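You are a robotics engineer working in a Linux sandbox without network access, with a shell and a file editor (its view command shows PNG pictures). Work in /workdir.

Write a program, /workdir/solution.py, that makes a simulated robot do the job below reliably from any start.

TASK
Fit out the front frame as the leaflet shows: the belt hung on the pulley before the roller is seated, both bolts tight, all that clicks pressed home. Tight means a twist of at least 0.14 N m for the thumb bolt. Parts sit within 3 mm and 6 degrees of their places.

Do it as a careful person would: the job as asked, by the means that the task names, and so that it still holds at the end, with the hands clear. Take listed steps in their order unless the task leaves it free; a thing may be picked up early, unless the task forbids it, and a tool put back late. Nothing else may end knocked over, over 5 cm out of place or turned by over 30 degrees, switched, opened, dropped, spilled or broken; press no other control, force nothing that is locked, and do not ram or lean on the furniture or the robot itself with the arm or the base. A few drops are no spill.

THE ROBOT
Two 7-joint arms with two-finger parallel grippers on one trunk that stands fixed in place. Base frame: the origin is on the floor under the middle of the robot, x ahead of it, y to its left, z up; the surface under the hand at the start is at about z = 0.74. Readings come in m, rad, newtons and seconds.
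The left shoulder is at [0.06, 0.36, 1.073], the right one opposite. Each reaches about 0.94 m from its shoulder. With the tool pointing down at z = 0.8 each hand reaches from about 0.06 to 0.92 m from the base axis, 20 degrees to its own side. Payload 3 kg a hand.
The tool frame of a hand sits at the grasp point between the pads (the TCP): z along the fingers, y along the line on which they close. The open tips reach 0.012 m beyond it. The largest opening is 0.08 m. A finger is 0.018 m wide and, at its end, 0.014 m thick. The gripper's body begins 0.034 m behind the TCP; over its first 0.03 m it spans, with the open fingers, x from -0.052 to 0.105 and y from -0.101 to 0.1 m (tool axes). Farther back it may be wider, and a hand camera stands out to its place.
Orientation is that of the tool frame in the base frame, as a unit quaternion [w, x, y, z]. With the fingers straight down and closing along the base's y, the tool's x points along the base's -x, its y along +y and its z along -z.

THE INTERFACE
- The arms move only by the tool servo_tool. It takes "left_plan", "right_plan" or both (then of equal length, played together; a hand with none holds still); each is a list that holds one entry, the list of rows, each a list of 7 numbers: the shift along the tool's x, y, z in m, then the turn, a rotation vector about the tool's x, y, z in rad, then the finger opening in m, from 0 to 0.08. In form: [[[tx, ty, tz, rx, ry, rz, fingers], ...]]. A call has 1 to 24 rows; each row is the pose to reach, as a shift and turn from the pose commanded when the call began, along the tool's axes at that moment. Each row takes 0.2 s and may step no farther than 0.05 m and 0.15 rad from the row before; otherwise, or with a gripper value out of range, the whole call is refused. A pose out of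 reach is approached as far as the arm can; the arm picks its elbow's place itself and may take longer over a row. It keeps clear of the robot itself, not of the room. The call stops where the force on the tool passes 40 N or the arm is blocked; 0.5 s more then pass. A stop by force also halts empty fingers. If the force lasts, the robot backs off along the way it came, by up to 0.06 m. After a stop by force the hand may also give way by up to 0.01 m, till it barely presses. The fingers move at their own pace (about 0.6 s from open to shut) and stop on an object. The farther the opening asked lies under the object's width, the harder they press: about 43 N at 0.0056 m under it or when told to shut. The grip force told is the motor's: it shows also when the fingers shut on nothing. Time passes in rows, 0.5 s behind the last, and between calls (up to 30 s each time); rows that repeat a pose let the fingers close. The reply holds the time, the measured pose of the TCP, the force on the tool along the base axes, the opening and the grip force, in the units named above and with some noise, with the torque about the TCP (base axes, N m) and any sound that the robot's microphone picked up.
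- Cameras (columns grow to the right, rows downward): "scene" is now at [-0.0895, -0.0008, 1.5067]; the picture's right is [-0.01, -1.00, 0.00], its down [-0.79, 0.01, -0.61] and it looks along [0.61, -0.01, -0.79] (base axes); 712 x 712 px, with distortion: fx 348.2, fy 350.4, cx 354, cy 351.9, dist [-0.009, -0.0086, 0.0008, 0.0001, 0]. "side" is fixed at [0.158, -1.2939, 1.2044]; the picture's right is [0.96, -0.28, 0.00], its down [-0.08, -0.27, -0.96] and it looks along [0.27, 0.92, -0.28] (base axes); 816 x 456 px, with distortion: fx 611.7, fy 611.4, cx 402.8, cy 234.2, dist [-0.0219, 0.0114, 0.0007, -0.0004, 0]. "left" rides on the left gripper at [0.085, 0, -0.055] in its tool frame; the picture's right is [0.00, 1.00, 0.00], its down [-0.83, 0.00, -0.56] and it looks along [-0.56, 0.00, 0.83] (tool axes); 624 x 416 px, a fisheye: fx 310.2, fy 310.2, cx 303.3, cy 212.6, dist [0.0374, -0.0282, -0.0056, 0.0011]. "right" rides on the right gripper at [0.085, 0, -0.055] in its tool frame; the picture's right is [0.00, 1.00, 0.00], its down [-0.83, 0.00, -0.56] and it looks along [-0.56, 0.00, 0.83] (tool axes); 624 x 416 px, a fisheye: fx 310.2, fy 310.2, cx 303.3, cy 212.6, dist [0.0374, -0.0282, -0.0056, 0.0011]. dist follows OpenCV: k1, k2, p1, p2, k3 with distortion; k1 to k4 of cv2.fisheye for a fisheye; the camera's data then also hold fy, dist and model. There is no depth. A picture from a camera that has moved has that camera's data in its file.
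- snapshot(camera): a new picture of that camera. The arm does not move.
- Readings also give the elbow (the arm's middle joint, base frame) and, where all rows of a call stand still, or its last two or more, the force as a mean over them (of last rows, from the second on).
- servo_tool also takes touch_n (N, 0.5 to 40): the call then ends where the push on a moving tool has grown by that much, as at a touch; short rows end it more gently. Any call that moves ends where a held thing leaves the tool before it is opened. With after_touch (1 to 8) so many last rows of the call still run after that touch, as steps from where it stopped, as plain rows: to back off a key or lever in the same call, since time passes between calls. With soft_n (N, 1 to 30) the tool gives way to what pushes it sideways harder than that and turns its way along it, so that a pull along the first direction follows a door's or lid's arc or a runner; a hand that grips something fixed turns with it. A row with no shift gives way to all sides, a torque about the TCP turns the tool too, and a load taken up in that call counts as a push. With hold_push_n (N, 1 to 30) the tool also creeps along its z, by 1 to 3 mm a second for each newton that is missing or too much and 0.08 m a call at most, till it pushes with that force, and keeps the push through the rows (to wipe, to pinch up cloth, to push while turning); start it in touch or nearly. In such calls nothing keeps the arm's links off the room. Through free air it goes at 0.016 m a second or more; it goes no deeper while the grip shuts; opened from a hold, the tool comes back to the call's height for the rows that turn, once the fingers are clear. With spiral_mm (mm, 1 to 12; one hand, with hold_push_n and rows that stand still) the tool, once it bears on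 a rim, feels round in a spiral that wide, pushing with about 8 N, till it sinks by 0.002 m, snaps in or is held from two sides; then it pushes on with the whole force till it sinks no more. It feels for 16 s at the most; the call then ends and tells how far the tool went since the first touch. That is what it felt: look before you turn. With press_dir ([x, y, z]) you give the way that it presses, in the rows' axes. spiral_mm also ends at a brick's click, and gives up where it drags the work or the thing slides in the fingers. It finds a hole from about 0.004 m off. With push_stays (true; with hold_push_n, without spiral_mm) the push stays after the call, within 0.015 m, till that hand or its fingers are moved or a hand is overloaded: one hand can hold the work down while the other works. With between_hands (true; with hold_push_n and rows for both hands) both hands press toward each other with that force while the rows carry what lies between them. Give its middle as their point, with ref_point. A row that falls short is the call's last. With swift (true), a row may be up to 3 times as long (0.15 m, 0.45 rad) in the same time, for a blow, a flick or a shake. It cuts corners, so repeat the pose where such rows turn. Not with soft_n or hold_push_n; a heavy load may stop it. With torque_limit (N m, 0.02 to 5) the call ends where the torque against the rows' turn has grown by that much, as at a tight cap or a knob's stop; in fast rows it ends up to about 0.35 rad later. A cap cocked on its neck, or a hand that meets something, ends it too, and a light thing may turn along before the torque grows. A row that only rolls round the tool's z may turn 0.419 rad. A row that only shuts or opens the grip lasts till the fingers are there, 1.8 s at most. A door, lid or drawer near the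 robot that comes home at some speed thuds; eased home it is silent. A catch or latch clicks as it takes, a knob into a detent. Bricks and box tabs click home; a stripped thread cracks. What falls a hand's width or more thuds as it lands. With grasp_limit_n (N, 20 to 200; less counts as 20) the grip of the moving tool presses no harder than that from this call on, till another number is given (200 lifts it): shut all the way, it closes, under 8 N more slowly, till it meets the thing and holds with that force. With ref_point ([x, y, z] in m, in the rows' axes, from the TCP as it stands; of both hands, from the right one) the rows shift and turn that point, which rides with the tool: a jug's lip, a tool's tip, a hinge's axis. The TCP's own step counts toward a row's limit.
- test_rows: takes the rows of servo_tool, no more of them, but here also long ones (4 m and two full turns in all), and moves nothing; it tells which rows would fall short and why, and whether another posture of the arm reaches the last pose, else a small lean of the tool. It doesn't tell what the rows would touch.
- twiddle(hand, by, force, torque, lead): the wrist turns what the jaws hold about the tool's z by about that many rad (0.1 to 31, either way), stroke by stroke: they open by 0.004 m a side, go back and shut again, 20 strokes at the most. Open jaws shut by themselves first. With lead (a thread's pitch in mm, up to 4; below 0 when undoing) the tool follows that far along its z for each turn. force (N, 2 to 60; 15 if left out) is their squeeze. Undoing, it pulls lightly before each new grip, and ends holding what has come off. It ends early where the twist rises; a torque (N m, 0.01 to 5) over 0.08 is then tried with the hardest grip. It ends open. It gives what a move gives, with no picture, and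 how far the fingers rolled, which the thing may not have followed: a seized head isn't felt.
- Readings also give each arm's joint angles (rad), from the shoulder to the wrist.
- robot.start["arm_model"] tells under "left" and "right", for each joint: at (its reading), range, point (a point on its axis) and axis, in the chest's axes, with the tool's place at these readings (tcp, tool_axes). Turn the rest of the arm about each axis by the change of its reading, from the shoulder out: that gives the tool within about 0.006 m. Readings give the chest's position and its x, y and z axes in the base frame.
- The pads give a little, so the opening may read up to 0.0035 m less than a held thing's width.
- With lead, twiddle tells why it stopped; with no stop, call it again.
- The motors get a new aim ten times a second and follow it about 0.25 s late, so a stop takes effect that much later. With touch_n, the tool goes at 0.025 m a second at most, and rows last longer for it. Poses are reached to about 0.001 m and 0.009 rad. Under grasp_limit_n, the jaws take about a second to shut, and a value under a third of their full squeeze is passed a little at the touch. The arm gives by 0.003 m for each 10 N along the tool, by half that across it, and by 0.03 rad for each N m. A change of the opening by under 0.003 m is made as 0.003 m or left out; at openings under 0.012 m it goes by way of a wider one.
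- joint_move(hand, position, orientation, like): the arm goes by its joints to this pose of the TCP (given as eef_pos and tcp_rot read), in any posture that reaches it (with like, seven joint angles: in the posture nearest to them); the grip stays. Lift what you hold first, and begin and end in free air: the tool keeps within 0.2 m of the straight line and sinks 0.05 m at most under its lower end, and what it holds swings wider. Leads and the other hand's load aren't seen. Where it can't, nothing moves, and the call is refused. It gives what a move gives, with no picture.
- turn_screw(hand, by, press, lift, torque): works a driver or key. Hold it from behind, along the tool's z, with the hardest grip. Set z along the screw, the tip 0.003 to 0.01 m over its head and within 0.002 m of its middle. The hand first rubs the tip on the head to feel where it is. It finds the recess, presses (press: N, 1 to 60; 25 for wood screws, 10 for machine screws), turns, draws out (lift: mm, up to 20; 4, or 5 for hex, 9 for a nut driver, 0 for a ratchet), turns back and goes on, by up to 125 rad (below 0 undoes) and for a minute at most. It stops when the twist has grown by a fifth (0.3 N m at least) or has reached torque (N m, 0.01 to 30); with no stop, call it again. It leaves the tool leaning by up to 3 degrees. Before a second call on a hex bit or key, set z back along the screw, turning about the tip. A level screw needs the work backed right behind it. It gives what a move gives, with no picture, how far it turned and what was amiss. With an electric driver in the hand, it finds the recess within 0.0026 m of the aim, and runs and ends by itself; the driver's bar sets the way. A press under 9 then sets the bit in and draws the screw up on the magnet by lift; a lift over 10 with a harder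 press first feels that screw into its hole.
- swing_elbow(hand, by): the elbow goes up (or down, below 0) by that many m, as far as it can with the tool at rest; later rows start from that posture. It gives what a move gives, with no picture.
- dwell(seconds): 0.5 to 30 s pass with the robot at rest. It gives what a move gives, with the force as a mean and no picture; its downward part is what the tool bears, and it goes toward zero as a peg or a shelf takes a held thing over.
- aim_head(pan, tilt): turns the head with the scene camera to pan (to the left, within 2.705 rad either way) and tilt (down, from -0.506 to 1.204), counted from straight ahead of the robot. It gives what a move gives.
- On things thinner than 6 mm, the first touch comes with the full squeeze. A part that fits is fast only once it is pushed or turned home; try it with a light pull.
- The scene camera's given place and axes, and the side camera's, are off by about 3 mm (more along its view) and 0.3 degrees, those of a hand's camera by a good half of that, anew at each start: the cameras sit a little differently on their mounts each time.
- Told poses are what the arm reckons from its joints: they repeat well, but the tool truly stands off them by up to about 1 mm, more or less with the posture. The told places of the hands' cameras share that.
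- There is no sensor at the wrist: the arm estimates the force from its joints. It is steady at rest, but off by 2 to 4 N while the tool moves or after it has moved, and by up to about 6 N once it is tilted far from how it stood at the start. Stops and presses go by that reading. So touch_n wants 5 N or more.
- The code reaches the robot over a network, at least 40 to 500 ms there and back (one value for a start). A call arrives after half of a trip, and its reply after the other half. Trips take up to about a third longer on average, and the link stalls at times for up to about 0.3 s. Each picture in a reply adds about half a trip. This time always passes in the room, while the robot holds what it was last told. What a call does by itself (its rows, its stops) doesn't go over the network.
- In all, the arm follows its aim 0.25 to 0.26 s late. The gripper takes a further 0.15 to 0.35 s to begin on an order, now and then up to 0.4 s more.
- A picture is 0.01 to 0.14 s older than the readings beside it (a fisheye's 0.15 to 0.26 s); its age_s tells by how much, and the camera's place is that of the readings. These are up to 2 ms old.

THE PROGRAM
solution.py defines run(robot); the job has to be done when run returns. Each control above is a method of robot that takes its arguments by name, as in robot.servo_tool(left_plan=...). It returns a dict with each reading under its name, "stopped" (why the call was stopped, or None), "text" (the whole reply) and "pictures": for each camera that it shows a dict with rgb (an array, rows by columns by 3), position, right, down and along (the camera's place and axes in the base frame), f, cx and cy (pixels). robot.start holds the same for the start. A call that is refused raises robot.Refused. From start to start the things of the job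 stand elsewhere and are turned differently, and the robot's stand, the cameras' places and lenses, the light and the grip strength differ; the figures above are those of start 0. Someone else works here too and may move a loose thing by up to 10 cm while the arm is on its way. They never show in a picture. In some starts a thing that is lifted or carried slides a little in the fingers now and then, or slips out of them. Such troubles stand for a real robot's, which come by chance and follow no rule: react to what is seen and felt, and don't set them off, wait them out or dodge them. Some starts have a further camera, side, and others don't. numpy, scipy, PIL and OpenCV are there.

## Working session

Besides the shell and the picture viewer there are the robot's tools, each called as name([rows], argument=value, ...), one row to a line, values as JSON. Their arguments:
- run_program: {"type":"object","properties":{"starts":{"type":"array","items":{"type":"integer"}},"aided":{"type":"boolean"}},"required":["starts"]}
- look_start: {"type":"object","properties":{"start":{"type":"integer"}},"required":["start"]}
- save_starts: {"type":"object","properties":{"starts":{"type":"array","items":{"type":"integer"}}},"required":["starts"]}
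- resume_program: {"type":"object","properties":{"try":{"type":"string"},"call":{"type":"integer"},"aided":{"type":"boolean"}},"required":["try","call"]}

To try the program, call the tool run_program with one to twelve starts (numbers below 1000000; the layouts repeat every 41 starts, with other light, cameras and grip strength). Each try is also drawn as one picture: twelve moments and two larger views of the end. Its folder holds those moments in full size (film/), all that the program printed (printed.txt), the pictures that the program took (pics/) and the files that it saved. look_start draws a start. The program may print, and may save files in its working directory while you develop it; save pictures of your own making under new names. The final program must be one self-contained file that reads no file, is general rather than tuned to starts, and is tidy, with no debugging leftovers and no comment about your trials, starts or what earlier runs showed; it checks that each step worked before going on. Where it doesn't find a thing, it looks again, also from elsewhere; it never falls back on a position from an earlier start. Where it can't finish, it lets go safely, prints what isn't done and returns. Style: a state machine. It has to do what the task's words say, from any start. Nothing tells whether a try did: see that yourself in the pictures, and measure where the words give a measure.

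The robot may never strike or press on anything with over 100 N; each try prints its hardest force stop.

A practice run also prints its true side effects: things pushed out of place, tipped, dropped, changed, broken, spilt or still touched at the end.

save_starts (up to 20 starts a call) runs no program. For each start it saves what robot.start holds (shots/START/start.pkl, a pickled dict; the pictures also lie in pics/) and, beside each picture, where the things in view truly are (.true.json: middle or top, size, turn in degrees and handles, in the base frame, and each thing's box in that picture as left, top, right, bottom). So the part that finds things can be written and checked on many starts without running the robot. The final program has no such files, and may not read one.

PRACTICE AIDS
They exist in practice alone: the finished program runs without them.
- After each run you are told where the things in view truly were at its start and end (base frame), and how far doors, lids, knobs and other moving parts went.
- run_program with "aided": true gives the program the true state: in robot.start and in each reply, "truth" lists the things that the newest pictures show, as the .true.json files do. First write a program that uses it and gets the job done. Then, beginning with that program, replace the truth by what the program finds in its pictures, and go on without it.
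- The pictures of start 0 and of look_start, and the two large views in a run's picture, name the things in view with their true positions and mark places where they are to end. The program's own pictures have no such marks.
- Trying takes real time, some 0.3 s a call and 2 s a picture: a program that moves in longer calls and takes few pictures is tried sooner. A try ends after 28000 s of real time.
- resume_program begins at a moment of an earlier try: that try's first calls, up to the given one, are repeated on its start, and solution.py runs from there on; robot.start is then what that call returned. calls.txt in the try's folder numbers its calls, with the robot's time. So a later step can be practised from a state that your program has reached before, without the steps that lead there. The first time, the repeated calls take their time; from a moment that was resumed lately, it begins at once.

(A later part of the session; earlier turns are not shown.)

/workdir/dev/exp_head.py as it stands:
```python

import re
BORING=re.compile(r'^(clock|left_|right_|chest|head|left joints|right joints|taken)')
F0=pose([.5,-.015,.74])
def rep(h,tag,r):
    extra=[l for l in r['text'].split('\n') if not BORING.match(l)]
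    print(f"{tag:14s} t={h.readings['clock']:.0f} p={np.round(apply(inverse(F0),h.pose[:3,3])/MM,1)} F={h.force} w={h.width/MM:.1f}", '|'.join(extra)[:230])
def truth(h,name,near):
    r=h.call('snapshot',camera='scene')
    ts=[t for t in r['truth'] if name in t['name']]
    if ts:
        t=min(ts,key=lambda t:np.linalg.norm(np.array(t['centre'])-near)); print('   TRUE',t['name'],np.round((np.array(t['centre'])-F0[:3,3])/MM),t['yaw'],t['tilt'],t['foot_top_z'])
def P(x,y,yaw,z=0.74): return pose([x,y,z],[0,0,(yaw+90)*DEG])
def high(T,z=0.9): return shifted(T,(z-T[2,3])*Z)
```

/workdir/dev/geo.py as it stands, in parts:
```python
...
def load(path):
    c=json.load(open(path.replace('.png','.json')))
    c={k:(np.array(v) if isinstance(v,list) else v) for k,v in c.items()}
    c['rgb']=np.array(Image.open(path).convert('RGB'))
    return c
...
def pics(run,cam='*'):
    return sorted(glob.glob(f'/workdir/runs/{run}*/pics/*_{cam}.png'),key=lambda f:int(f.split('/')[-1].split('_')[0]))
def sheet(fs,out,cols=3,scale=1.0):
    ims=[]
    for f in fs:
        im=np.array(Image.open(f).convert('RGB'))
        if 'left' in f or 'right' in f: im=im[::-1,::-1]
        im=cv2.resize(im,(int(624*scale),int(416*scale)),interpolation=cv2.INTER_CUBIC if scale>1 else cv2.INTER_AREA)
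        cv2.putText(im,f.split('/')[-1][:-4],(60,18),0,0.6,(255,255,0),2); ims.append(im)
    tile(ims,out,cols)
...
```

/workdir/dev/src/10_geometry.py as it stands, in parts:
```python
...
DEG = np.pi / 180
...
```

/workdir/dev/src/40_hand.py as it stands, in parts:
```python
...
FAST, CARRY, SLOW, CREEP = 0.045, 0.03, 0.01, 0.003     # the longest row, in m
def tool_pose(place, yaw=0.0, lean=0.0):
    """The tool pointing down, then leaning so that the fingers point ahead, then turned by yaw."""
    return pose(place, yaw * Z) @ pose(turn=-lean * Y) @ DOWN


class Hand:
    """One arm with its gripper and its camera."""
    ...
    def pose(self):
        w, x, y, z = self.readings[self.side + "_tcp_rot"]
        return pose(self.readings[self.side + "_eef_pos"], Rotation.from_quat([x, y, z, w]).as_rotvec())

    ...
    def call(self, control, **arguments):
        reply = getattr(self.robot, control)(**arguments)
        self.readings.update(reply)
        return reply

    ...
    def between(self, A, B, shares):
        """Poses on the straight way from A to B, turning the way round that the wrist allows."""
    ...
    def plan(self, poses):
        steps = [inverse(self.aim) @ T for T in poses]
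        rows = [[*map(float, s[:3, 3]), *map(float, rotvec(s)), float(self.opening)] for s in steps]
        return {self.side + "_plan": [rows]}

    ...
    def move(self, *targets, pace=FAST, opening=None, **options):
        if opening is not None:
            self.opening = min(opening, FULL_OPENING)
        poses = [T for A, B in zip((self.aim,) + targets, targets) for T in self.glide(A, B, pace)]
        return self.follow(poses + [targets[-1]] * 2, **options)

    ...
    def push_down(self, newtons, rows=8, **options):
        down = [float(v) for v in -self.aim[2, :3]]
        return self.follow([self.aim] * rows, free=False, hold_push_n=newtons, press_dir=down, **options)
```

```bash
cd /workdir/dev; cat geo.py lib0.py
```

```text
import numpy as np, cv2, json, pickle
from PIL import Image
def load(path):
    c=json.load(open(path.replace('.png','.json')))
    c={k:(np.array(v) if isinstance(v,list) else v) for k,v in c.items()}
    c['rgb']=np.array(Image.open(path).convert('RGB'))
    return c
def axes(c):
    R=np.array([c['right'],c['down'],c['along']],float).T
    u,_,vt=np.linalg.svd(R); return u@vt
def project(c,P):
    P=np.asarray(P,float); q=(P-c['position'])@axes(c)
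    d=c['dist']
    if c['model']=='fisheye':
        r=np.hypot(q[...,0],q[...,1])+1e-12; th=np.arctan2(r,q[...,2]); t2=th*th
        td=th*(1+t2*(d[0]+t2*(d[1]+t2*(d[2]+t2*d[3]))))
        x=q[...,0]/r*td; y=q[...,1]/r*td
    else:
        a=q[...,0]/q[...,2]; b=q[...,1]/q[...,2]; r2=a*a+b*b
        k=1+r2*(d[0]+r2*(d[1]+r2*d[4]))
        x=a*k+2*d[2]*a*b+d[3]*(r2+2*a*a); y=b*k+d[2]*(r2+2*b*b)+2*d[3]*a*b
    return np.stack([x*c['f']+c['cx'],y*c['fy']+c['cy']],-1)
def ray(c,uv):
    uv=np.asarray(uv,float); sh=uv.shape
    K=np.array([[c['f'],0,c['cx']],[0,c['fy'],c['cy']],[0,0,1]])
    p=uv.reshape(-1,1,2)
    if c['model']=='fisheye':
        x=(p[:,0,0]-c['cx'])/c['f']; y=(p[:,0,1]-c['cy'])/c['fy']; td=np.hypot(x,y)+1e-12; th=td.copy(); d=c['dist']
        for _ in range(12):
            t2=th*th; th=td/(1+t2*(d[0]+t2*(d[1]+t2*(d[2]+t2*d[3]))))
        v=np.stack([x/td*np.sin(th),y/td*np.sin(th),np.cos(th)],-1)
    else:
        n=cv2.undistortPoints(p,K,np.array(c['dist'],float))[:,0]
        v=np.c_[n,np.ones(len(n))]; v/=np.linalg.norm(v,axis=1)[:,None]
    return (v@axes(c).T).reshape(sh[:-1]+(3,))
def onz(c,uv,z):
    d=ray(c,uv); t=(z-c['position'][2])/d[...,2]
    return c['position']+d*t[...,None]
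def tri(obs):
    A=np.zeros((3,3)); b=np.zeros(3)
    for c,uv in obs:
        d=ray(c,uv); M=np.eye(3)-np.outer(d,d); A+=M; b+=M@c['position']
    P=np.linalg.solve(A,b)
    return P,[float(np.round(np.linalg.norm(project(c,P)-uv),1)) for c,uv in obs]
def rect(c,o,ex,ey,w,h,res):
    u,v=np.meshgrid(np.arange(int(w/res))*res,np.arange(int(h/res))*res)
    P=np.asarray(o)+u[...,None]*np.asarray(ex)+v[...,None]*np.asarray(ey)
    m=project(c,P).astype(np.float32)
    return cv2.remap(c['rgb'],m[...,0],m[...,1],cv2.INTER_CUBIC)
def top(c,x0,x1,y0,y1,z,res,grid=None):
    im=rect(c,[x1,y1,z],[0,-1,0],[-1,0,0],y1-y0,x1-x0,res).copy()
    if grid:
        for x in np.arange(np.ceil(x0/grid),x1/grid)*grid:
            r=int(round((x1-x)/res)); cv2.line(im,(0,r),(8,r),(255,255,0),1); cv2.putText(im,'%d'%round(x*1000),(10,r+4),0,0.35,(255,255,0),1)
            for y in np.arange(np.ceil(y0/grid),y1/grid)*grid:
                cv2.circle(im,(int(round((y1-y)/res)),r),1,(255,255,0),-1)
        for y in np.arange(np.ceil(y0/grid),y1/grid)*grid:
            r=int(round((y1-y)/res)); cv2.line(im,(r,0),(r,8),(255,255,0),1); cv2.putText(im,'%d'%round(y*1000),(r-12,20),0,0.35,(255,255,0),1)
    return im
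def save(im,p): Image.fromarray(im).save(p)
import glob
def pics(run,cam='*'):
    return sorted(glob.glob(f'/workdir/runs/{run}*/pics/*_{cam}.png'),key=lambda f:int(f.split('/')[-1].split('_')[0]))
def sheet(fs,out,cols=3,scale=1.0):
    ims=[]
    for f in fs:
        im=np.array(Image.open(f).convert('RGB'))
        if 'left' in f or 'right' in f: im=im[::-1,::-1]
        im=cv2.resize(im,(int(624*scale),int(416*scale)),interpolation=cv2.INTER_CUBIC if scale>1 else cv2.INTER_AREA)
        cv2.putText(im,f.split('/')[-1][:-4],(60,18),0,0.6,(255,255,0),2); ims.append(im)
    tile(ims,out,cols)
def tile(ims,out,cols):
    ims=[np.dstack([i]*3) if i.ndim==2 else i for i in ims]
    h=max(i.shape[0] for i in ims); w=max(i.shape[1] for i in ims)
    ims=[np.pad(i,((0,h-i.shape[0]),(0,w-i.shape[1]),(0,0))) for i in ims]
    while len(ims)%cols: ims.append(np.zeros_like(ims[0]))
    save(np.vstack([np.hstack(ims[i:i+cols]) for i in range(0,len(ims),cols)]),out)
exec(open('/workdir/dev/src/10_geometry.py').read())
import geo, glob
from geo import save, tile
class V:
    def __init__(s,f):
        c=geo.load(f); s.c=c; s.name=f; s.rgb=c['rgb']; s.image=c['rgb'].astype(np.float32)
        s.told=np.eye(4); s.told[:3,:3]=geo.axes(c); s.told[:3,3]=c['position']; s.pose=s.told.copy()
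        s.lens=dict(c,position=np.zeros(3),right=X,down=Y,along=Z)
        g=s.image.mean(2); m=np.ones(g.shape,np.uint8)
        if c['model']=='fisheye':
            yy,xx=np.mgrid[:g.shape[0],:g.shape[1]]
            m[np.hypot(xx-c['cx'],yy-c['cy'])>315]=0
            m[(yy>275)&(abs(xx-c['cx'])>90)]=0; m[(yy>385)]=0
        s.mask=cv2.erode(m,np.ones((9,9),np.uint8),borderValue=0)
    def project(s,P,T=None):
        return geo.project(s.lens,apply(inverse(s.pose if T is None else T),P))
def measure(v,P,T,reach):
    uv=v.project(P); t=unit(v.project(P+1e-4*T)-uv); n=t[:,::-1]*[1,-1]
    s=np.arange(-reach-1,reach+1.01,0.5); prof=0
    for a in (-2,-1,0,1,2):
        g=(uv[:,None]+s[None,:,None]*n[:,None]+a*t[:,None]).astype(np.float32)
        prof=prof+cv2.remap(v.image,g[...,0],g[...,1],cv2.INTER_CUBIC)/5
    gr=np.linalg.norm(prof[:,4:]-prof[:,:-4],axis=-1); s=s[2:-2]
    pk=(gr[:,1:-1]>=gr[:,:-2])&(gr[:,1:-1]>gr[:,2:])
    sc=np.sqrt(np.maximum(gr[:,1:-1]-4,0))*pk*np.exp(-0.5*(s[1:-1]/(0.6*reach))**2)
    k=sc.argmax(1)+1; i=np.arange(len(k))
    a,b,c=gr[i,k-1],gr[i,k],gr[i,k+1]
    off=s[k]+0.25*(a-c)/np.minimum(a-2*b+c,-1e-6)
    ok=(sc.max(1)>0)&(b>8)&(cv2.remap(v.mask,uv[None,:,0].astype(np.float32),uv[None,:,1].astype(np.float32),cv2.INTER_NEAREST)[0]>0)
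    return uv+np.where(ok,off,0)[:,None]*n,n,ok*np.minimum(b/25,1)
def overlay(v,bodies,k=3,crop=None,gain=1.0,size=None):
    im=cv2.resize((255*np.clip(v.image*gain/255,0,1)**0.8).astype(np.uint8),None,fx=k,fy=k,interpolation=cv2.INTER_CUBIC)
    for b in bodies:
        d=np.linalg.norm(v.pose[:3,3]-(crop if crop is not None else b.pose[:3,3]))
        P,_,_=b.edges(v.pose[:3,3],d/310*7/k)
        for u in v.project(apply(b.pose,P)):
            cv2.circle(im,tuple(np.round(((u+.5)*k-.5)*16).astype(int).tolist()),10,(255,255,0),-1,cv2.LINE_AA,4)
    if crop is not None:
        u=(v.project(np.array(crop))*k).astype(int); w,h=size or (400,400)
        im=np.pad(im,((h,h),(w,w),(0,0)))[u[1]+h//2:u[1]+h//2+h,u[0]+w//2:u[0]+w//2+w]
    return im[::-1,::-1].copy()
def bundle(views,groups,model,p,T,free,reaches,mounts,move=True,occl=(),spacing=2*MM,maxd=0.36,pose_free=(),quiet=False):
    """views fit with per-group mount and per-view slack; returns p,T"""
    names=list(free); G=sorted(set(groups)); n0=len(names)+len(pose_free); N=n0+(6*len(G)+6*len(views) if move else 0)
    for v in views:
        if not hasattr(v,'slack'): v.slack=np.zeros(6)
    P6=lambda d:pose(d[:3],d[3:])
    for reach in reaches:
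        S=model(p); C=np.array([s.centre for s in S]); H=np.array([s.half for s in S])
        dS=[]
        for k in names:
            S2=model({**p,k:p[k]+1e-3}); dS.append(((np.array([s.centre for s in S2])-C)*1e3,(np.array([s.half for s in S2])-H)*1e3))
        A=np.zeros((N,N)); bb=np.zeros(N); rs=[]
        for vi,(v,g) in enumerate(zip(views,groups)):
            v.pose=v.told@P6(mounts[g])@P6(v.slack); eye=v.pose[:3,3]
            P,Tn,ow=Body(S,T).edges(eye,spacing); W=apply(T,P); d=np.linalg.norm(W-eye,axis=1)
            keep=(d<maxd)&(unit(W-eye)@v.pose[:3,2]>0.5)&(np.abs((unit(W-eye)*(Tn@T[:3,:3].T)).sum(1))<0.93)
            for o in occl: keep&=o.hit(eye,unit(W-eye),1*MM)>d
            P,Tn,ow,W=P[keep],Tn[keep],ow[keep],W[keep]
            if len(P)<5: continue
            q,n,w=measure(v,W,Tn@T[:3,:3].T,reach); uv=v.project(W)
            r=((q-uv)*n).sum(1); rs.append(r[w>0]); w=w/(1+(r/(0.25*reach))**2)
            J3=np.stack([((v.project(W+1e-5*e)-uv)*n).sum(1)/1e-5 for e in np.eye(3)],1)
            J=np.zeros((len(P),N)); U=(P-C[ow])/np.maximum(H[ow],1e-9); Jb=J3@T[:3,:3]
            for j,(dc,dh) in enumerate(dS): J[:,j]=(Jb*(dc[ow]+U*dh[ow])).sum(1)
            J[:,len(names):n0]=np.c_[Jb,np.cross(P,Jb)][:,list(pose_free)]
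            if move:
                Jc=J3@v.pose[:3,:3]; Q=apply(inverse(v.pose),W); J6=-np.c_[Jc,np.cross(Q,Jc)]
                a=n0+6*G.index(g); J[:,a:a+6]=J6; a=n0+6*len(G)+6*vi; J[:,a:a+6]=J6
            A+=J.T@(J*w[:,None]); bb+=J.T@(w*r)
        A[np.arange(n0),np.arange(n0)]+=1.0
        if move:
            for vi,v in enumerate(views):
                a=n0+6*len(G)+6*vi; pr=4/np.array([.0004]*3+[.0012]*3)**2
                A[np.arange(a,a+6),np.arange(a,a+6)]+=pr; bb[a:a+6]-=pr*v.slack
        x=np.linalg.solve(A,bb)
        for j,k in enumerate(names): p[k]+=x[j]
        d=np.zeros(6); d[list(pose_free)]=x[len(names):n0]; T=T@P6(d)
        if move:
            for j,g in enumerate(G): mounts[g]=mounts[g]+x[n0+6*j:n0+6*j+6]
            for vi,v in enumerate(views): v.slack=v.slack+x[n0+6*len(G)+6*vi:][:6]
        rs=np.concatenate(rs)
    if not quiet: print('n',len(rs),'med',np.median(np.abs(rs)).round(3))
    return p,T
def calibrated():
    import pickle
    p,T,ps=pickle.load(open('/workdir/dev/ff3.pkl','rb')); out=[]
    for f,P in ps.items():
        v=V(f); v.pose=pose([.5,-.015,.74])@inverse(T)@P; v.told=v.pose.copy(); out.append(v)
    return out
def stack(views,c,ex,ey,w,h,res=0.12*MM,maxd=0.24,cosmin=0.7,gain=2,grid=5):
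    ex=np.array(ex,float); ey=np.array(ey,float); n=np.cross(ey,ex)
    a,b=np.meshgrid(np.arange(-w/2*MM,w/2*MM,res),np.arange(-h/2*MM,h/2*MM,res)); P=c+a[...,None]*ex+b[...,None]*ey; L=[]
    for v in views:
        d=v.pose[:3,3]-c; u=v.project(c).astype(int)
        if np.linalg.norm(d)<maxd and unit(d)@n>cosmin and 0<=u[0]<624 and 0<=u[1]<416 and v.mask[u[1],u[0]]:
            m=v.project(P).astype(np.float32); L.append(cv2.remap(v.image,m[...,0],m[...,1],cv2.INTER_CUBIC,borderMode=cv2.BORDER_REPLICATE))
    im=np.clip(np.mean(L,0)*gain,0,255).astype(np.uint8) if L else np.zeros(P.shape,np.uint8)
    for i in range(-20,21):
        for j in range(-20,21):
            cv2.circle(im,(int(round((w/2+i*grid)*MM/res)),int(round((h/2+j*grid)*MM/res))),1,(255,255,0) if i and j else (255,0,0),-1)
    cv2.putText(im,str(len(L)),(3,14),0,0.5,(0,255,0),1)
    return im
```

View /workdir/start0/pics/000_scene.png

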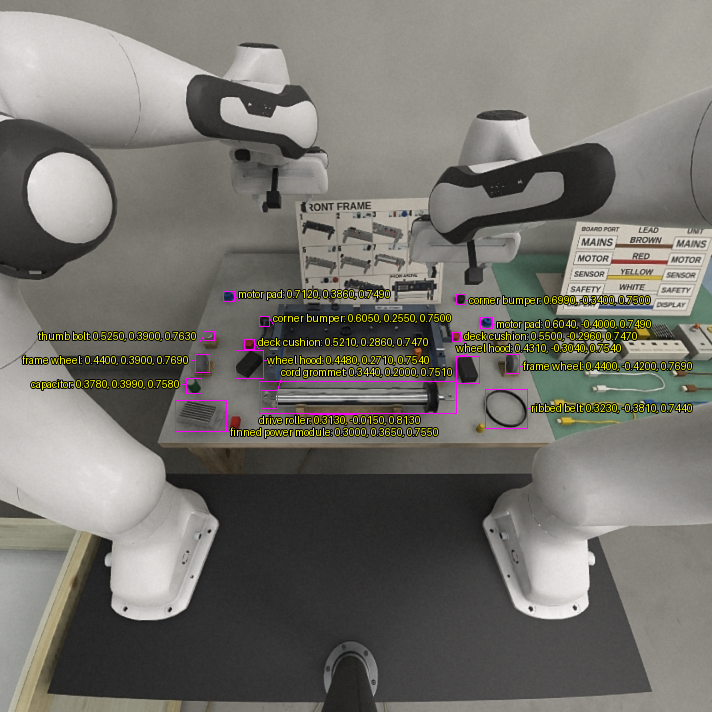

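```bash
cd /workdir; ls runs/007_start1 runs/007_start1/film runs/003_start0 runs/003_start0/pics pics; cat runs/007_start1/printed.txt; cat runs/007_start1/calls.txt | cut -c1-200 | head -80
```

```text
pics:

runs/003_start0:
calls.txt
film
film.png
pics
printed.txt
solution.py

runs/003_start0/pics:
000_left.json
000_left.png
000_right.json
000_right.png
000_scene.json
000_scene.png
000_side.json
000_side.png
003_left.json
003_left.png
006_left.json
006_left.png
008_left.json
008_left.png
010_left.json
010_left.png
013_left.json
013_left.png
015_left.json
015_left.png
017_left.json
017_left.png
020_left.json
020_left.png
022_left.json
022_left.png
024_left.json
024_left.png
027_left.json
027_left.png
029_left.json
029_left.png
033_scene.json
033_scene.png

runs/007_start1:
calls.txt
film
film.png
pics
printed.txt
solution.py

runs/007_start1/film:
00_0s.png
01_23s.png
02_39s.png
03_50s.png
04_65s.png
05_86s.png
06_102s.png
07_122s.png
08_142s.png
09_161s.png
10_183s.png
11_203s.png
astray 0.044917813838164435 0.03239430860269454 [0.3102 0.3733 0.8555] ]
left joints allow a turn about the tool's z of: [1.047, -4.538]
chest position: [-0.0001, 0.0, 1.0729]
chest axes: [[1.0, 0.0, 0.0], [0.0, 1.0, 0.0], [0.0, 0.0, 1.0]]
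head pan, tilt: [-0.061, 0.876]
astray 0.11467388543168835 0.03239430860269485 [0.3102 0.3733 0.771 ] ]
left joints allow a turn about the tool's z of: [1.047, -4.538]
chest position: [-0.0001, 0.0, 1.0729]
chest axes: [[1.0, 0.0, 0.0], [0.0, 1.0, 0.0], [0.0, 0.0, 1.0]]
head pan, tilt: [-0.061, 0.876]
module grip    t=16 p=[-183.5  388.7  145.4] F=[ 1.2  0.4 -0.1] w=0.0 
astray 0.3501358022253651 0.04303472644138092 [0.542  0.1155 0.833 ] ]
left joints allow a turn about the tool's z of: [1.047, -4.538]
chest position: [-0.0001, 0.0, 1.0729]
chest axes: [[1.0, 0.0, 0.0], [0.0, 1.0, 0.0], [0.0, 0.0, 1.0]]
head pan, tilt: [-0.061, 0.876]
 above         t=47 p=[ 41.8 130.5  81. ] F=[ 0.   1.2 -1. ] w=0.0 
   seat z 65
 down          t=50 p=[ 42.5 130.2  62.2] F=[ 0.   1.2 -0.6] w=0.0 
 push12        t=52 p=[ 42.7 129.7  46. ] F=[-3.5  1.6 11.4] w=0.0 
 push28        t=54 p=[ 42.7 129.7  46. ] F=[-8.   2.5 28. ] w=0.0 
 open          t=63 p=[ 36.6 129.4  46.2] F=[-19.7   1.2   2.7] w=46.6 
astray 0.01225112239756014 0.004689612118464681 [0.5427 0.1147 0.9   ] ]
left joints allow a turn about the tool's z of: [1.745, -3.84]
chest position: [-0.0, -0.0001, 1.0731]
chest axes: [[1.0, 0.0, 0.0], [0.0, 1.0, 0.0], [0.0, 0.0, 1.0]]
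head pan, tilt: [-0.061, 0.876]
   TRUE finned power module [-190.  388.   15.] -93.0 0 [0.74, 0.77]
capacitor grip t=75 p=[-126.3  372.6   32.4] F=[-0.8  0.4  1.3] w=23.9 
 above         t=84 p=[44.6 30.8 79.6] F=[ 0.4 -0.1  0.3] w=23.9 
   seat z 66
 down          t=86 p=[44.4 30.6 77.3] F=[ 1.  -0.5 -0.4] w=23.9 stopped in row 5 (left hand): the force on the tool changed by as much as was asked; the commanded pose now lies on the row's line, as far along as the tool got
 spiral        t=91 p=[41.4 29.9 66.4] F=[-0.7 -1.  -1.6] w=23.9 the left tool went since the first touch: [-0.003, -0.0008, -0.011]|stopped in row 8 (left hand): it sank and bears again, or is held from two sides; the commanded pose is now the measured one
 push12        t=93 p=[41.9 29.7 66.3] F=[-3.   0.3 11.6] w=23.9 
 push28        t=95 p=[42.6 29.1 66.1] F=[-6.5  2.4 29. ] w=23.9 
 open          t=99 p=[42.5 29.2 66.4] F=[ 0.5  0.1 -2.8] w=31.9 
astray 0.01390467547266029 0.008246151911567395 [0.5426 0.0141 0.9   ] left joints allow a turn about the tool's z of: [4.014, -2.094]
chest position: [0.0001, -0.0001, 1.073]
chest axes: [[1.0, 0.0, 0.0], [0.0, 1.0, 0.0], [0.0, 0.0, 1.0]]
head pan, tilt: [-0.061, 0.876]
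   TRUE capacitor [43. 30. 52.] -93.0 0 [0.774, 0.81]
pad grip       t=110 p=[107.6 367.1  15.4] F=[-0.8  1.3 -0.2] w=0.0 
 above         t=120 p=[ 49.6 -40.2  65.5] F=[-1.2 -0.2 -1.1] w=0.0 
   seat z 50
 down          t=122 p=[ 50.  -40.1  58.1] F=[ 0.3 -1.  -1.3] w=0.0 stopped in row 8 (left hand): the force on the tool changed by as much as was asked; the commanded pose now lies on the row's line, as far along as the tool got
 push12        t=124 p=[ 50.  -40.2  58.1] F=[-3.7  1.3 11.5] w=0.0 
 push28        t=126 p=[ 50.  -40.2  58.1] F=[-8.6  4.2 28.5] w=0.0 
 open          t=130 p=[ 50.9 -40.3  57.9] F=[-0.4 -1.4 -0.4] w=31.1 
astray 0.013900719405843736 0.004472115532371426 [ 0.55   -0.0552  0.9   ] eft joints allow a turn about the tool's z of: [4.189, -1.92]
chest position: [-0.0002, -0.0001, 1.0731]
chest axes: [[1.0, 0.0, 0.0], [0.0, 1.0, 0.0], [0.0, 0.0, 1.0]]
head pan, tilt: [-0.061, 0.876]
   TRUE motor pad [ 142. -410.    9.] -117.0 0 [0.74, 0.758]
pad grip       t=146 p=[ 142.3 -409.8   16.5] F=[-1.3 -1.6  1.2] w=18.9 
 above         t=154 p=[  48.9 -110.    65.9] F=[-0.7 -1.8  1.2] w=18.9 
   seat z 50
 down          t=156 p=[  48.7 -110.1   60.3] F=[-1.4 -2.5  1.8] w=18.9 stopped in row 5 (right hand): the force on the tool changed by as much as was asked; the commanded pose now lies on the row's line, as far along as the tool got
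 spiral        t=161 p=[  48.4 -110.4   50.4] F=[-2.2 -0.9  2.1] w=22.9 the right tool went since the first touch: [-0.0003, -0.0004, -0.0096]|stopped in row 8 (right hand): it sank and bears again, or is held from two sides; the commanded pose is now the measured one
 push12        t=163 p=[  48.4 -110.4   50.4] F=[-5.4 -3.2 11.3] w=22.9 
 push28        t=165 p=[  48.7 -110.3   50.2] F=[-12.1  -5.6  29.8] w=22.9 
 open          t=169 p=[  49.6 -110.3   50.1] F=[-1.8 -1.4  0.9] w=30.9 
astray 0.011307961796893352 0.004472101221817487 [ 0.5487 -0.1253  0.9   ] ight joints allow a turn about the tool's z of: [1.745, -4.712]
chest position: [-0.0001, 0.0001, 1.073]
chest axes: [[1.0, 0.0, 0.0], [0.0, 1.0, 0.0], [0.0, 0.0, 1.0]]
head pan, tilt: [-0.061, 0.876]
   TRUE motor pad [  48. -110.   43.] -118.0 0 [0.774, 0.792]
astray 0.024350154003619763 0.008408971914214946 [ 0.349  -0.2804  0.782 ] 6]
stops so far: 1, the hardest at 40 N
stopped in row 4 (right hand): the force on the tool passed its limit at 40 N (the readings are from after the stop); the commanded pose is now the measured one
sensor grip    t=178 p=[-149.9 -266.7   67.5] F=[-0.5 -0.9 -0.2] w=0.0 stops so far: 1, the hardest at 40 N
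 above         t=186 p=[  15.8 -165.6   95.9] F=[-0.1 -1.1  2.4] w=0.0 stops so far: 1, the hardest at 40 N
   seat z 76
 down          t=189 p=[  15.7 -166.6   73.2] F=[-0.4 -0.6  1.8] w=0.0 stops so far: 1, the hardest at 40 N
 push12        t=191 p=[  15.7 -166.    64.2] F=[-3.  -2.7 10.4] w=0.0 stops so far: 1, the hardest at 40 N
 push28        t=193 p=[  15.7 -166.    64.2] F=[-8.  -4.9 26.2] w=0.0 stops so far: 1, the hardest at 40 N
 open          t=197 p=[  16.6 -166.    64.3] F=[-1.  -1.7  1.8] w=23.1 stops so far: 1, the hardest at 40 N
astray 0.009502631214563765 0.002828423824920648 [ 0.5157 -0.181   0.9   ] tool's z of: [1.571, -4.712]
chest position: [0.0001, -0.0, 1.0729]
chest axes: [[1.0, 0.0, 0.0], [0.0, 1.0, 0.0], [0.0, 0.0, 1.0]]
head pan, tilt: [-0.061, 0.876]
stops so far: 1, the hardest at 40 N
1 3.8 s servo_tool
2 7.0 s servo_tool
3 12.5 s servo_tool
4 13.7 s servo_tool
5 16.0 s servo_tool
6 17.2 s servo_tool
7 22.6 s servo_tool
8 28.0 s servo_tool
9 33.4 s servo_tool
10 38.7 s servo_tool
11 44.1 s servo_tool
12 46.9 s servo_tool
13 50.0 s servo_tool
14 52.2 s servo_tool
15 54.4 s servo_tool
16 55.8 s servo_tool
17 63.1 s servo_tool
18 65.3 s servo_tool
19 65.4 s snapshot
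20 70.8 s servo_tool
21 72.8 s servo_tool
22 74.8 s servo_tool
23 80.1 s servo_tool
24 82.1 s servo_tool
25 84.3 s servo_tool
26 85.9 s servo_tool
27 90.6 s servo_tool
28 92.8 s servo_tool
29 95.0 s servo_tool
30 96.3 s servo_tool
31 99.3 s servo_tool
32 101.4 s servo_tool
33 101.5 s snapshot
34 106.1 s servo_tool
35 108.3 s servo_tool
36 110.3 s servo_tool
37 115.7 s servo_tool
38 117.9 s servo_tool
39 119.8 s servo_tool
40 122.0 s servo_tool
41 124.2 s servo_tool
42 126.3 s servo_tool
43 127.7 s servo_tool
44 130.3 s servo_tool
45 132.5 s servo_tool
46 132.6 s snapshot
47 137.0 s servo_tool
48 141.6 s servo_tool
49 143.6 s servo_tool
50 145.6 s servo_tool
51 150.9 s servo_tool
52 152.5 s servo_tool
53 154.5 s servo_tool
54 156.1 s servo_tool
55 160.8 s servo_tool
56 163.0 s servo_tool
57 165.2 s servo_tool
58 166.5 s servo_tool
59 168.9 s servo_tool
60 171.0 s servo_tool
61 171.1 s snapshot
62 175.2 s servo_tool
63 176.5 s servo_tool
64 178.5 s servo_tool
65 183.3 s servo_tool
66 185.5 s servo_tool
67 189.0 s servo_tool
68 191.2 s servo_tool
69 193.4 s servo_tool
70 194.8 s servo_tool
71 197.3 s servo_tool
72 199.5 s servo_tool
73 199.5 s snapshot
74 202.9 s servo_tool
```

```bash
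cd /workdir/dev; ls /tmp/*.png 2>/dev/null | head -100; python3 -c "
import geo
geo.sheet(geo.pics('003','left')[1:],'/tmp/s.png',cols=3,scale=1.0)
"
```

```text
/tmp/a.png
/tmp/b.png
/tmp/c.png
/tmp/d.png
/tmp/l0.png
/tmp/l1.png
/tmp/l2.png
/tmp/m0.png
/tmp/m1.png
```

View /tmp/s.png

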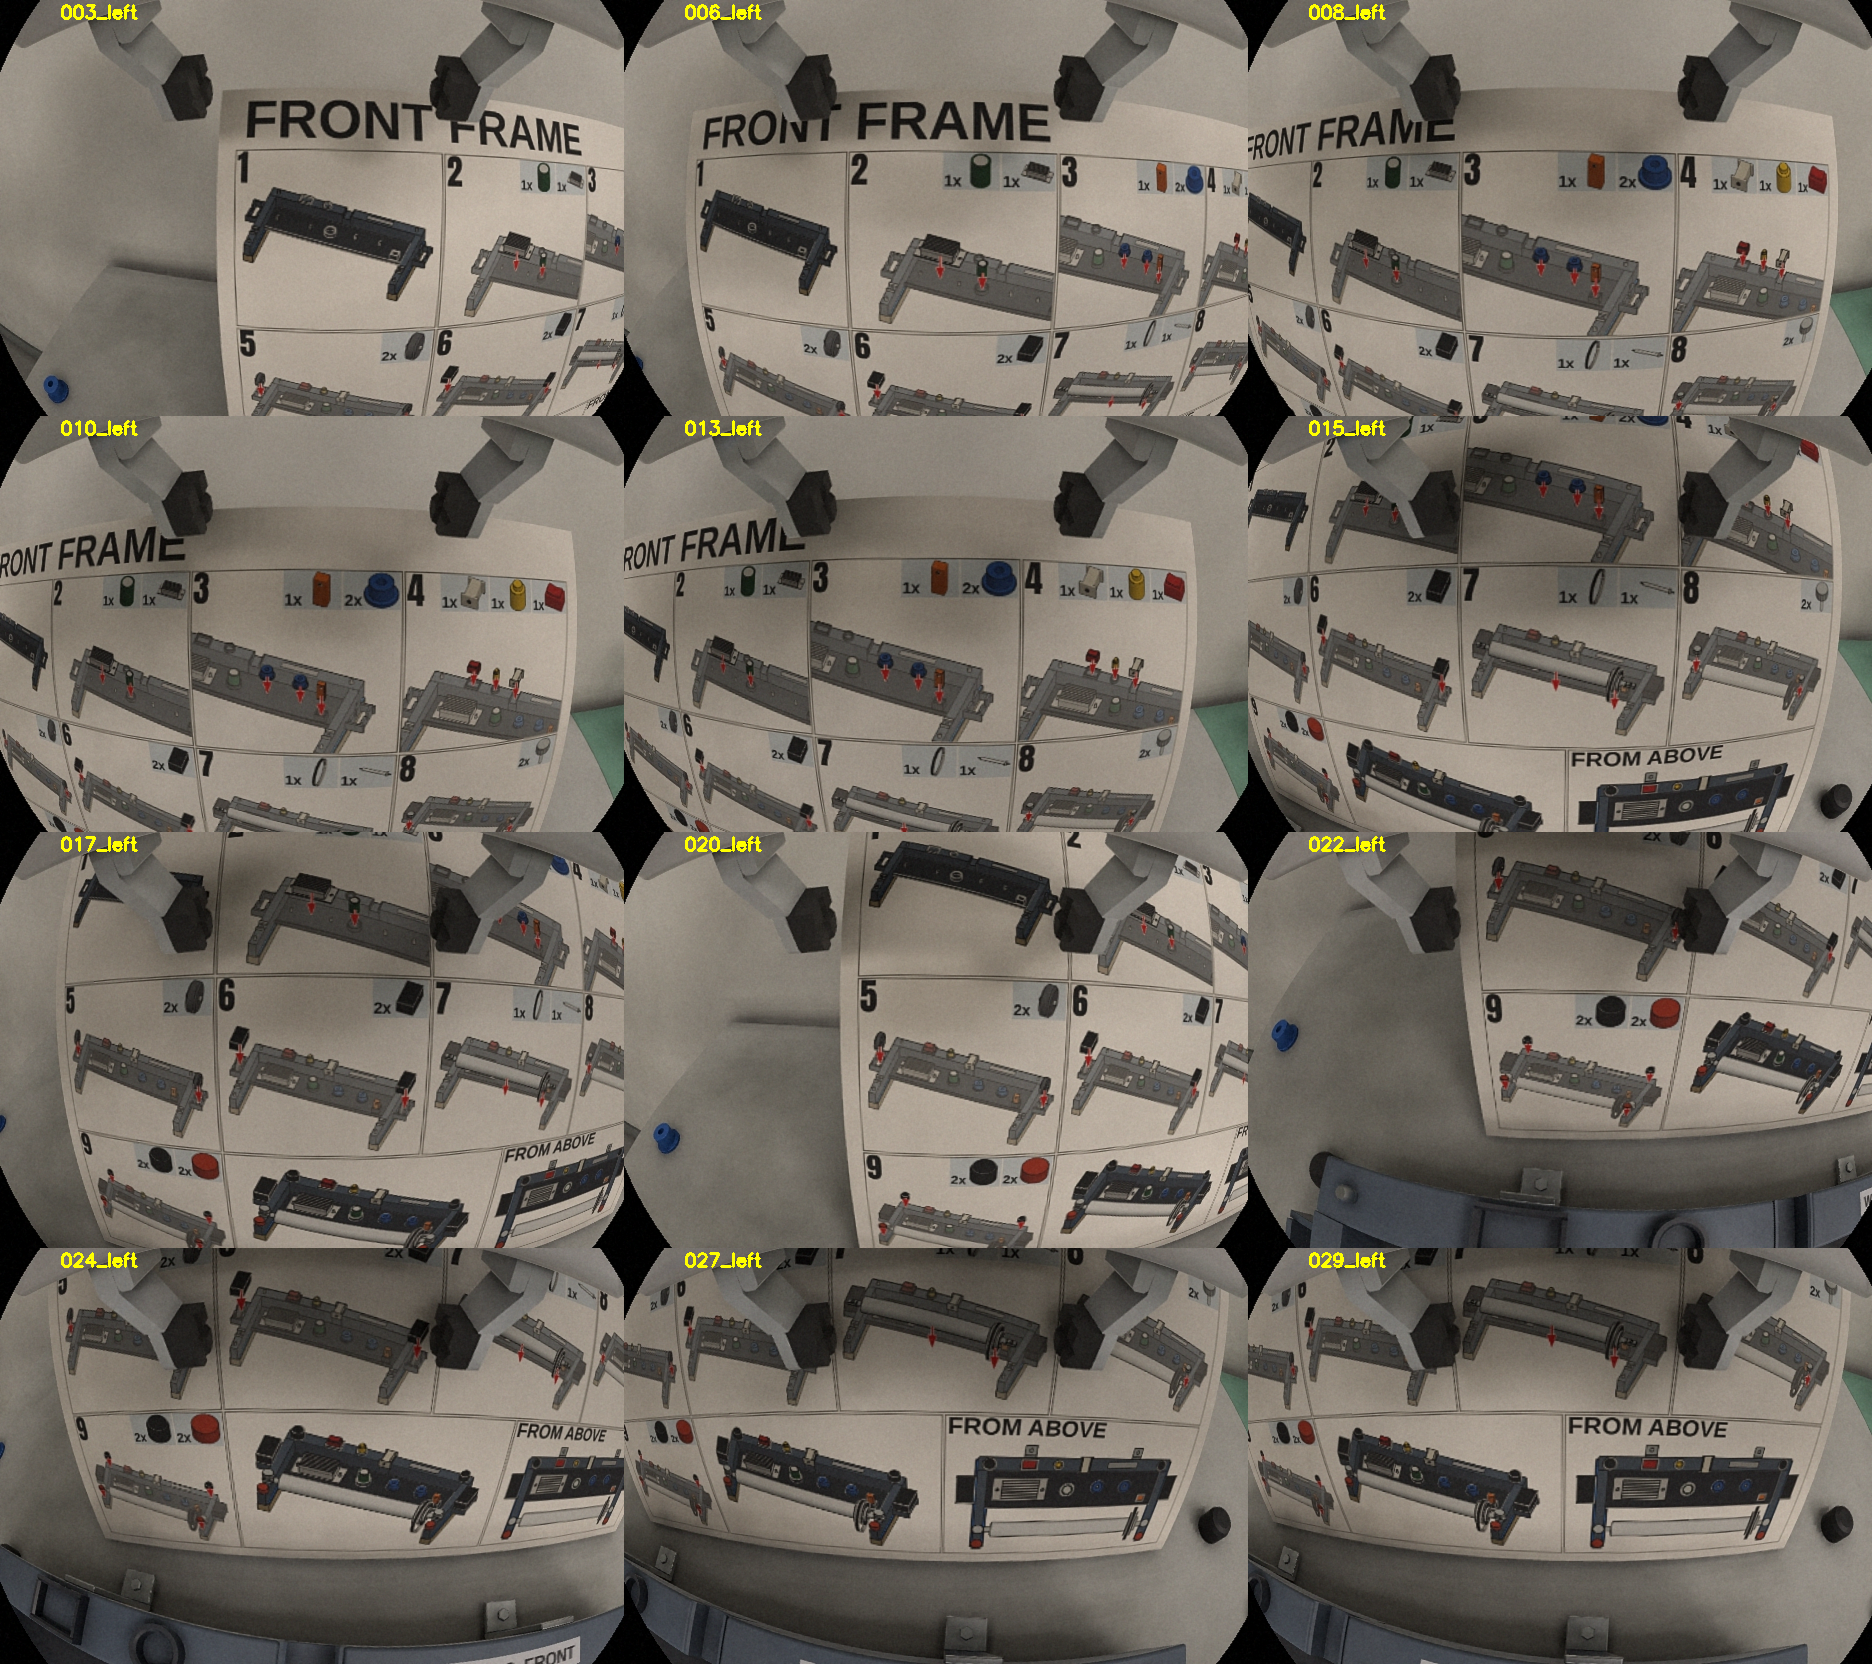

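```bash
cd /workdir/dev; python3 -c "
import json,glob,pickle,numpy as np
D={}
for s in range(40):
    T={}
    for f in glob.glob(f'/workdir/shots/{s}/pics/*.true.json')+glob.glob(f'/workdir/shots/{s}/*.true.json'):
        j=json.load(open(f)); j=j if isinstance(j,list) else j['things']
        for t in j: T[(t['name'],round(t['centre'][1],3))]=t
    for k,t in T.items(): D.setdefault((k[0],k[1]>-0.02),[]).append((s,*t['centre'][:2],t['yaw']))
for k,v in D.items():
    v=np.array(v); sh=np.array([.06,.36 if k[1] else -.36]); d=np.linalg.norm(v[:,1:3]-sh,axis=1)
    print(k,len(v),'x',v[:,1].min(),v[:,1].max(),'y',v[:,2].min(),v[:,2].max(),'d',d.min().round(3),d.max().round(3))
print(np.array(D[('finned power module',True)]))
s=pickle.load(open('/workdir/shots/1/start.pkl','rb')); print(s['arm_model']); print(s['text'])
"
```

```text
('drive roller', True) 40 x 0.313 0.513 y -0.015 0.035 d 0.452 0.588
('ribbed belt', False) 40 x 0.305 0.541 y -0.428 -0.342 d 0.246 0.483
('frame wheel', True) 40 x 0.44 0.64 y 0.39 0.44 d 0.381 0.581
('motor pad', True) 40 x 0.574 0.917 y 0.257 0.408 d 0.514 0.857
('frame wheel', False) 40 x 0.44 0.64 y -0.42 -0.37 d 0.385 0.583
('motor pad', False) 40 x 0.573 0.856 y -0.469 -0.296 d 0.519 0.796
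('finned power module', True) 40 x 0.281 0.506 y 0.343 0.409 d 0.221 0.446
('capacitor', True) 40 x 0.349 0.578 y 0.335 0.458 d 0.289 0.518
('cord grommet', True) 40 x 0.315 0.552 y 0.174 0.338 d 0.301 0.509
('wheel hood', True) 40 x 0.441 0.663 y 0.256 0.359 d 0.385 0.61
('deck cushion', True) 40 x 0.432 0.782 y 0.204 0.341 d 0.386 0.73
('corner bumper', True) 40 x 0.537 0.914 y 0.171 0.362 d 0.491 0.864
('thumb bolt', True) 40 x 0.525 0.725 y 0.39 0.44 d 0.466 0.666
('wheel hood', False) 40 x 0.416 0.66 y -0.361 -0.284 d 0.363 0.602
('deck cushion', False) 40 x 0.433 0.794 y -0.368 -0.216 d 0.381 0.735
('corner bumper', False) 40 x 0.467 0.904 y -0.369 -0.207 d 0.412 0.844
[[   0.       0.3      0.365 -102.   ]
 [   1.       0.31     0.373  -93.   ]
 [   2.       0.298    0.35   -77.   ]
 [   3.       0.298    0.37   -76.   ]
 [   4.       0.307    0.357  -95.   ]
 [   5.       0.31     0.361  -92.   ]
 [   6.       0.289    0.355  -93.   ]
 [   7.       0.313    0.348  -81.   ]
 [   8.       0.299    0.363  -77.   ]
 [   9.       0.293    0.371  -81.   ]
 [  10.       0.317    0.348  -94.   ]
 [  11.       0.29     0.343  -86.   ]
 [  12.       0.307    0.349 -107.   ]
 [  13.       0.386    0.369  -90.   ]
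 [  14.       0.319    0.368  -90.   ]
 [  15.       0.304    0.362  -86.   ]
 [  16.       0.284    0.343  -87.   ]
 [  17.       0.317    0.348  -91.   ]
 [  18.       0.506    0.372  -92.   ]
 [  19.       0.283    0.345  -88.   ]
 [  20.       0.317    0.361  -85.   ]
 [  21.       0.308    0.347  -96.   ]
 [  22.       0.299    0.373  -82.   ]
 [  23.       0.313    0.355  -91.   ]
 [  24.       0.313    0.364  -82.   ]
 [  25.       0.296    0.347  -87.   ]
 [  26.       0.295    0.349  -84.   ]
 [  27.       0.459    0.409  -76.   ]
 [  28.       0.288    0.354  -90.   ]
 [  29.       0.297    0.357  -95.   ]
 [  30.       0.281    0.353  -87.   ]
 [  31.       0.305    0.349  -90.   ]
 [  32.       0.494    0.362  -86.   ]
 [  33.       0.493    0.351  -96.   ]
 [  34.       0.41     0.351  -78.   ]
 [  35.       0.284    0.351  -83.   ]
 [  36.       0.305    0.349 -109.   ]
 [  37.       0.3      0.37   -86.   ]
 [  38.       0.31     0.35   -86.   ]
 [  39.       0.315    0.358  -88.   ]]
{'left': {'at': [0.281, -0.2166, 0.11065, 2.26142, 0.02601, 1.09502, 0.37734], 'range': [[-2.86234, 2.86234], [-1.72788, 1.72788], [-2.86234, 2.86234], [0.10472, 3.03687], [-2.86234, 2.86234], [-0.57596, 3.12414], [-3.64774, 2.07694]], 'point': [[0.06, 0.36, 0.0], [0.06, 0.36, 0.0], [-0.0052, 0.3788, 0.3086], [0.0692, 0.3479, 0.3262], [0.4209, 0.2062, 0.2239], [0.4209, 0.2062, 0.2239], [0.5028, 0.1738, 0.1169]], 'axis': [[0.0, 0.0, -1.0], [0.2774, 0.9608, 0.0], [0.2064, -0.0596, -0.9766], [0.3793, 0.925, 0.0237], [-0.8267, 0.3273, 0.4576], [0.3684, 0.9297, 0.0006], [-0.0008, -0.0003, 1.0]], 'slides': [False, False, False, False, False, False, False], 'tcp': [0.5029, 0.1739, 0.0169], 'tool_axes': [[-1.0, 0.0, -0.0008], [0.0, 1.0, 0.0003], [0.0008, 0.0003, -1.0]]}, 'right': {'at':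 [0.10455, 0.05568, 0.09442, 2.16107, -0.0075, 0.92625, 0.20036], 'range': [[-2.86234, 2.86234], [-1.72788, 1.72788], [-2.86234, 2.86234], [0.10472, 3.03687], [-2.86234, 2.86234], [-0.57596, 3.12414], [-3.64774, 2.07694]], 'point': [[0.06, -0.36, 0.0], [0.06, -0.36, 0.0], [0.0775, -0.3582, 0.3155], [0.1582, -0.3419, 0.3109], [0.5073, -0.2706, 0.1458], [0.5073, -0.2706, 0.1458], [0.5934, -0.2529, 0.0387]], 'axis': [[0.0, 0.0, 1.0], [-0.1044, 0.9945, 0.0], [0.0553, 0.0058, 0.9985], [-0.1977, 0.9803, 0.0052], [0.7823, 0.161, -0.6018], [-0.2021, 0.9794, -0.0008], [-0.0009, -0.001, -1.0]], 'slides': [False, False, False, False, False, False, False], 'tcp': [0.5933, -0.253, -0.0613], 'tool_axes': [[-1.0, -0.0031, 0.0009], [-0.0031, 1.0, -0.001], [-0.0009, -0.001, -1.0]]}}
clock: 0.0
left_eef_pos: [0.5028, 0.1739, 1.09]
left_tcp_rot: [0.0, 0.0, 1.0, 0.0]
left_wrist_force: [0.0, 0.0, 0.0]
left_wrist_torque: [0.0, 0.0, 0.0]
left_width: 0.08
left_finger_force: 0.0
left_joint angles: [0.281, -0.216, 0.11, 2.262, 0.026, 1.094, 0.377]
left_elbow: [0.069, 0.3478, 1.399]
right_eef_pos: [0.5933, -0.253, 1.0116]
right_tcp_rot: [-0.001, -0.002, 1.0, -0.001]
right_wrist_force: [0.0, 0.0, 0.0]
right_wrist_torque: [0.0, 0.0, 0.0]
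right_width: 0.08
right_finger_force: 0.0
right_joint angles: [0.105, 0.056, 0.094, 2.161, -0.007, 0.927, 0.201]
right_elbow: [0.158, -0.3419, 1.3841]
chest position: [-0.0001, 0.0, 1.0729]
chest axes: [[1.0, 0.0, 0.0], [0.0, 1.0, 0.0], [0.0, 0.0, 1.0]]
head pan, tilt: [-0.061, 0.876]
```

```bash
cd /workdir/dev; cat > exp2.py <<'EOF'
def run(robot):
    rd=dict(robot.start); L=Hand(robot,'left',rd); R=Hand(robot,'right',rd)
    def park(h): h.move(tool_pose([.42,.38*h.outward,1.0]))
    park(L); park(R)
    def st(h,tag): print(tag,np.round(h.pose[:3,3],4),np.round(h.aim[:3,3],4),rd[h.side+'_joint angles'],rd[h.side+'_elbow'])
    def test(h,tag,*T):
        poses=[]
        for A,B in zip((h.aim,)+T,T): poses+=h.between(A,B,[.5,1])
        print(tag,robot.test_rows(**h.plan(poses))['text'][:600].replace('\n','|'))
    for x in (.31,.28):
        for yaw in (-90,0,90):
            test(L,f'{x} {yaw}',tool_pose([.42,.38,.9],yaw*DEG),tool_pose([x,.35,.9],yaw*DEG),tool_pose([x,.35,.771],yaw*DEG))
    for yaw in (-90,90):
        L.move(tool_pose([.42,.38,.95],yaw*DEG)); st(L,'hover')
        for k in range(3):
            r=L.call('swing_elbow',hand='left',by=-0.06); rep(L,'swing',r); st(L,'swung')
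            for x in (.31,.28): test(L,f'  {x} {yaw}',tool_pose([x,.35,.9],yaw*DEG),tool_pose([x,.35,.771],yaw*DEG))
        r=L.move(tool_pose([.28,.35,.9],yaw*DEG)); rep(L,'m',r); st(L,'m')
        r=L.move(tool_pose([.28,.35,.83],yaw*DEG)); rep(L,'m',r); st(L,'m')
        r=L.move(tool_pose([.28,.35,.92],yaw*DEG)); st(L,'m')
        L.move(tool_pose([.54,.12,.95],yaw*DEG)); st(L,'back')
        L.move(tool_pose([.42,.38,.95],yaw*DEG)); st(L,'back')
        T=tool_pose([.28,.35,.88],yaw*DEG); q=Rotation.from_matrix(T[:3,:3]).as_quat()
        try:
            r=L.call('joint_move',hand='left',position=list(T[:3,3]),orientation=[q[3],*q[:3]]); L.aim=T; rep(L,'jm',r); st(L,'jm')
            test(L,'  down',tool_pose([.28,.35,.771],yaw*DEG))
        except robot.Refused as e: print('refused',e)
        L.move(tool_pose([.42,.38,.95],yaw*DEG)); st(L,'back')
    park(L)
    # aim after push
    R.move(tool_pose([.6,-.06,.95]),tool_pose([.6,-.06,.83]),opening=0); st(R,'above')
    r=R.move(tool_pose([.6,-.06,.815]),pace=.002,free=False,touch_n=6); rep(R,'touch',r); st(R,'t')
    rep(R,'dw',R.call('dwell',seconds=1))
    R.move(tool_pose([.6,-.06,.83]),pace=SLOW,free=False); st(R,'up')
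    r=R.move(tool_pose([.6,-.06,.815]),pace=.002,free=False,touch_n=6); rep(R,'touch',r); st(R,'t')
    r=R.push_down(28); print(r['text']); st(R,'p')
    rep(R,'dw',R.call('dwell',seconds=1))
    rep(R,'zero',R.move(R.aim,free=False))
    R.move(tool_pose([.6,-.06,.85]),pace=SLOW,free=False); st(R,'up')
    rep(R,'dw',R.call('dwell',seconds=1))
EOF
cat src/10_geometry.py src/40_hand.py exp_head.py exp2.py > ../solution.py
```

```text
(no output)
```

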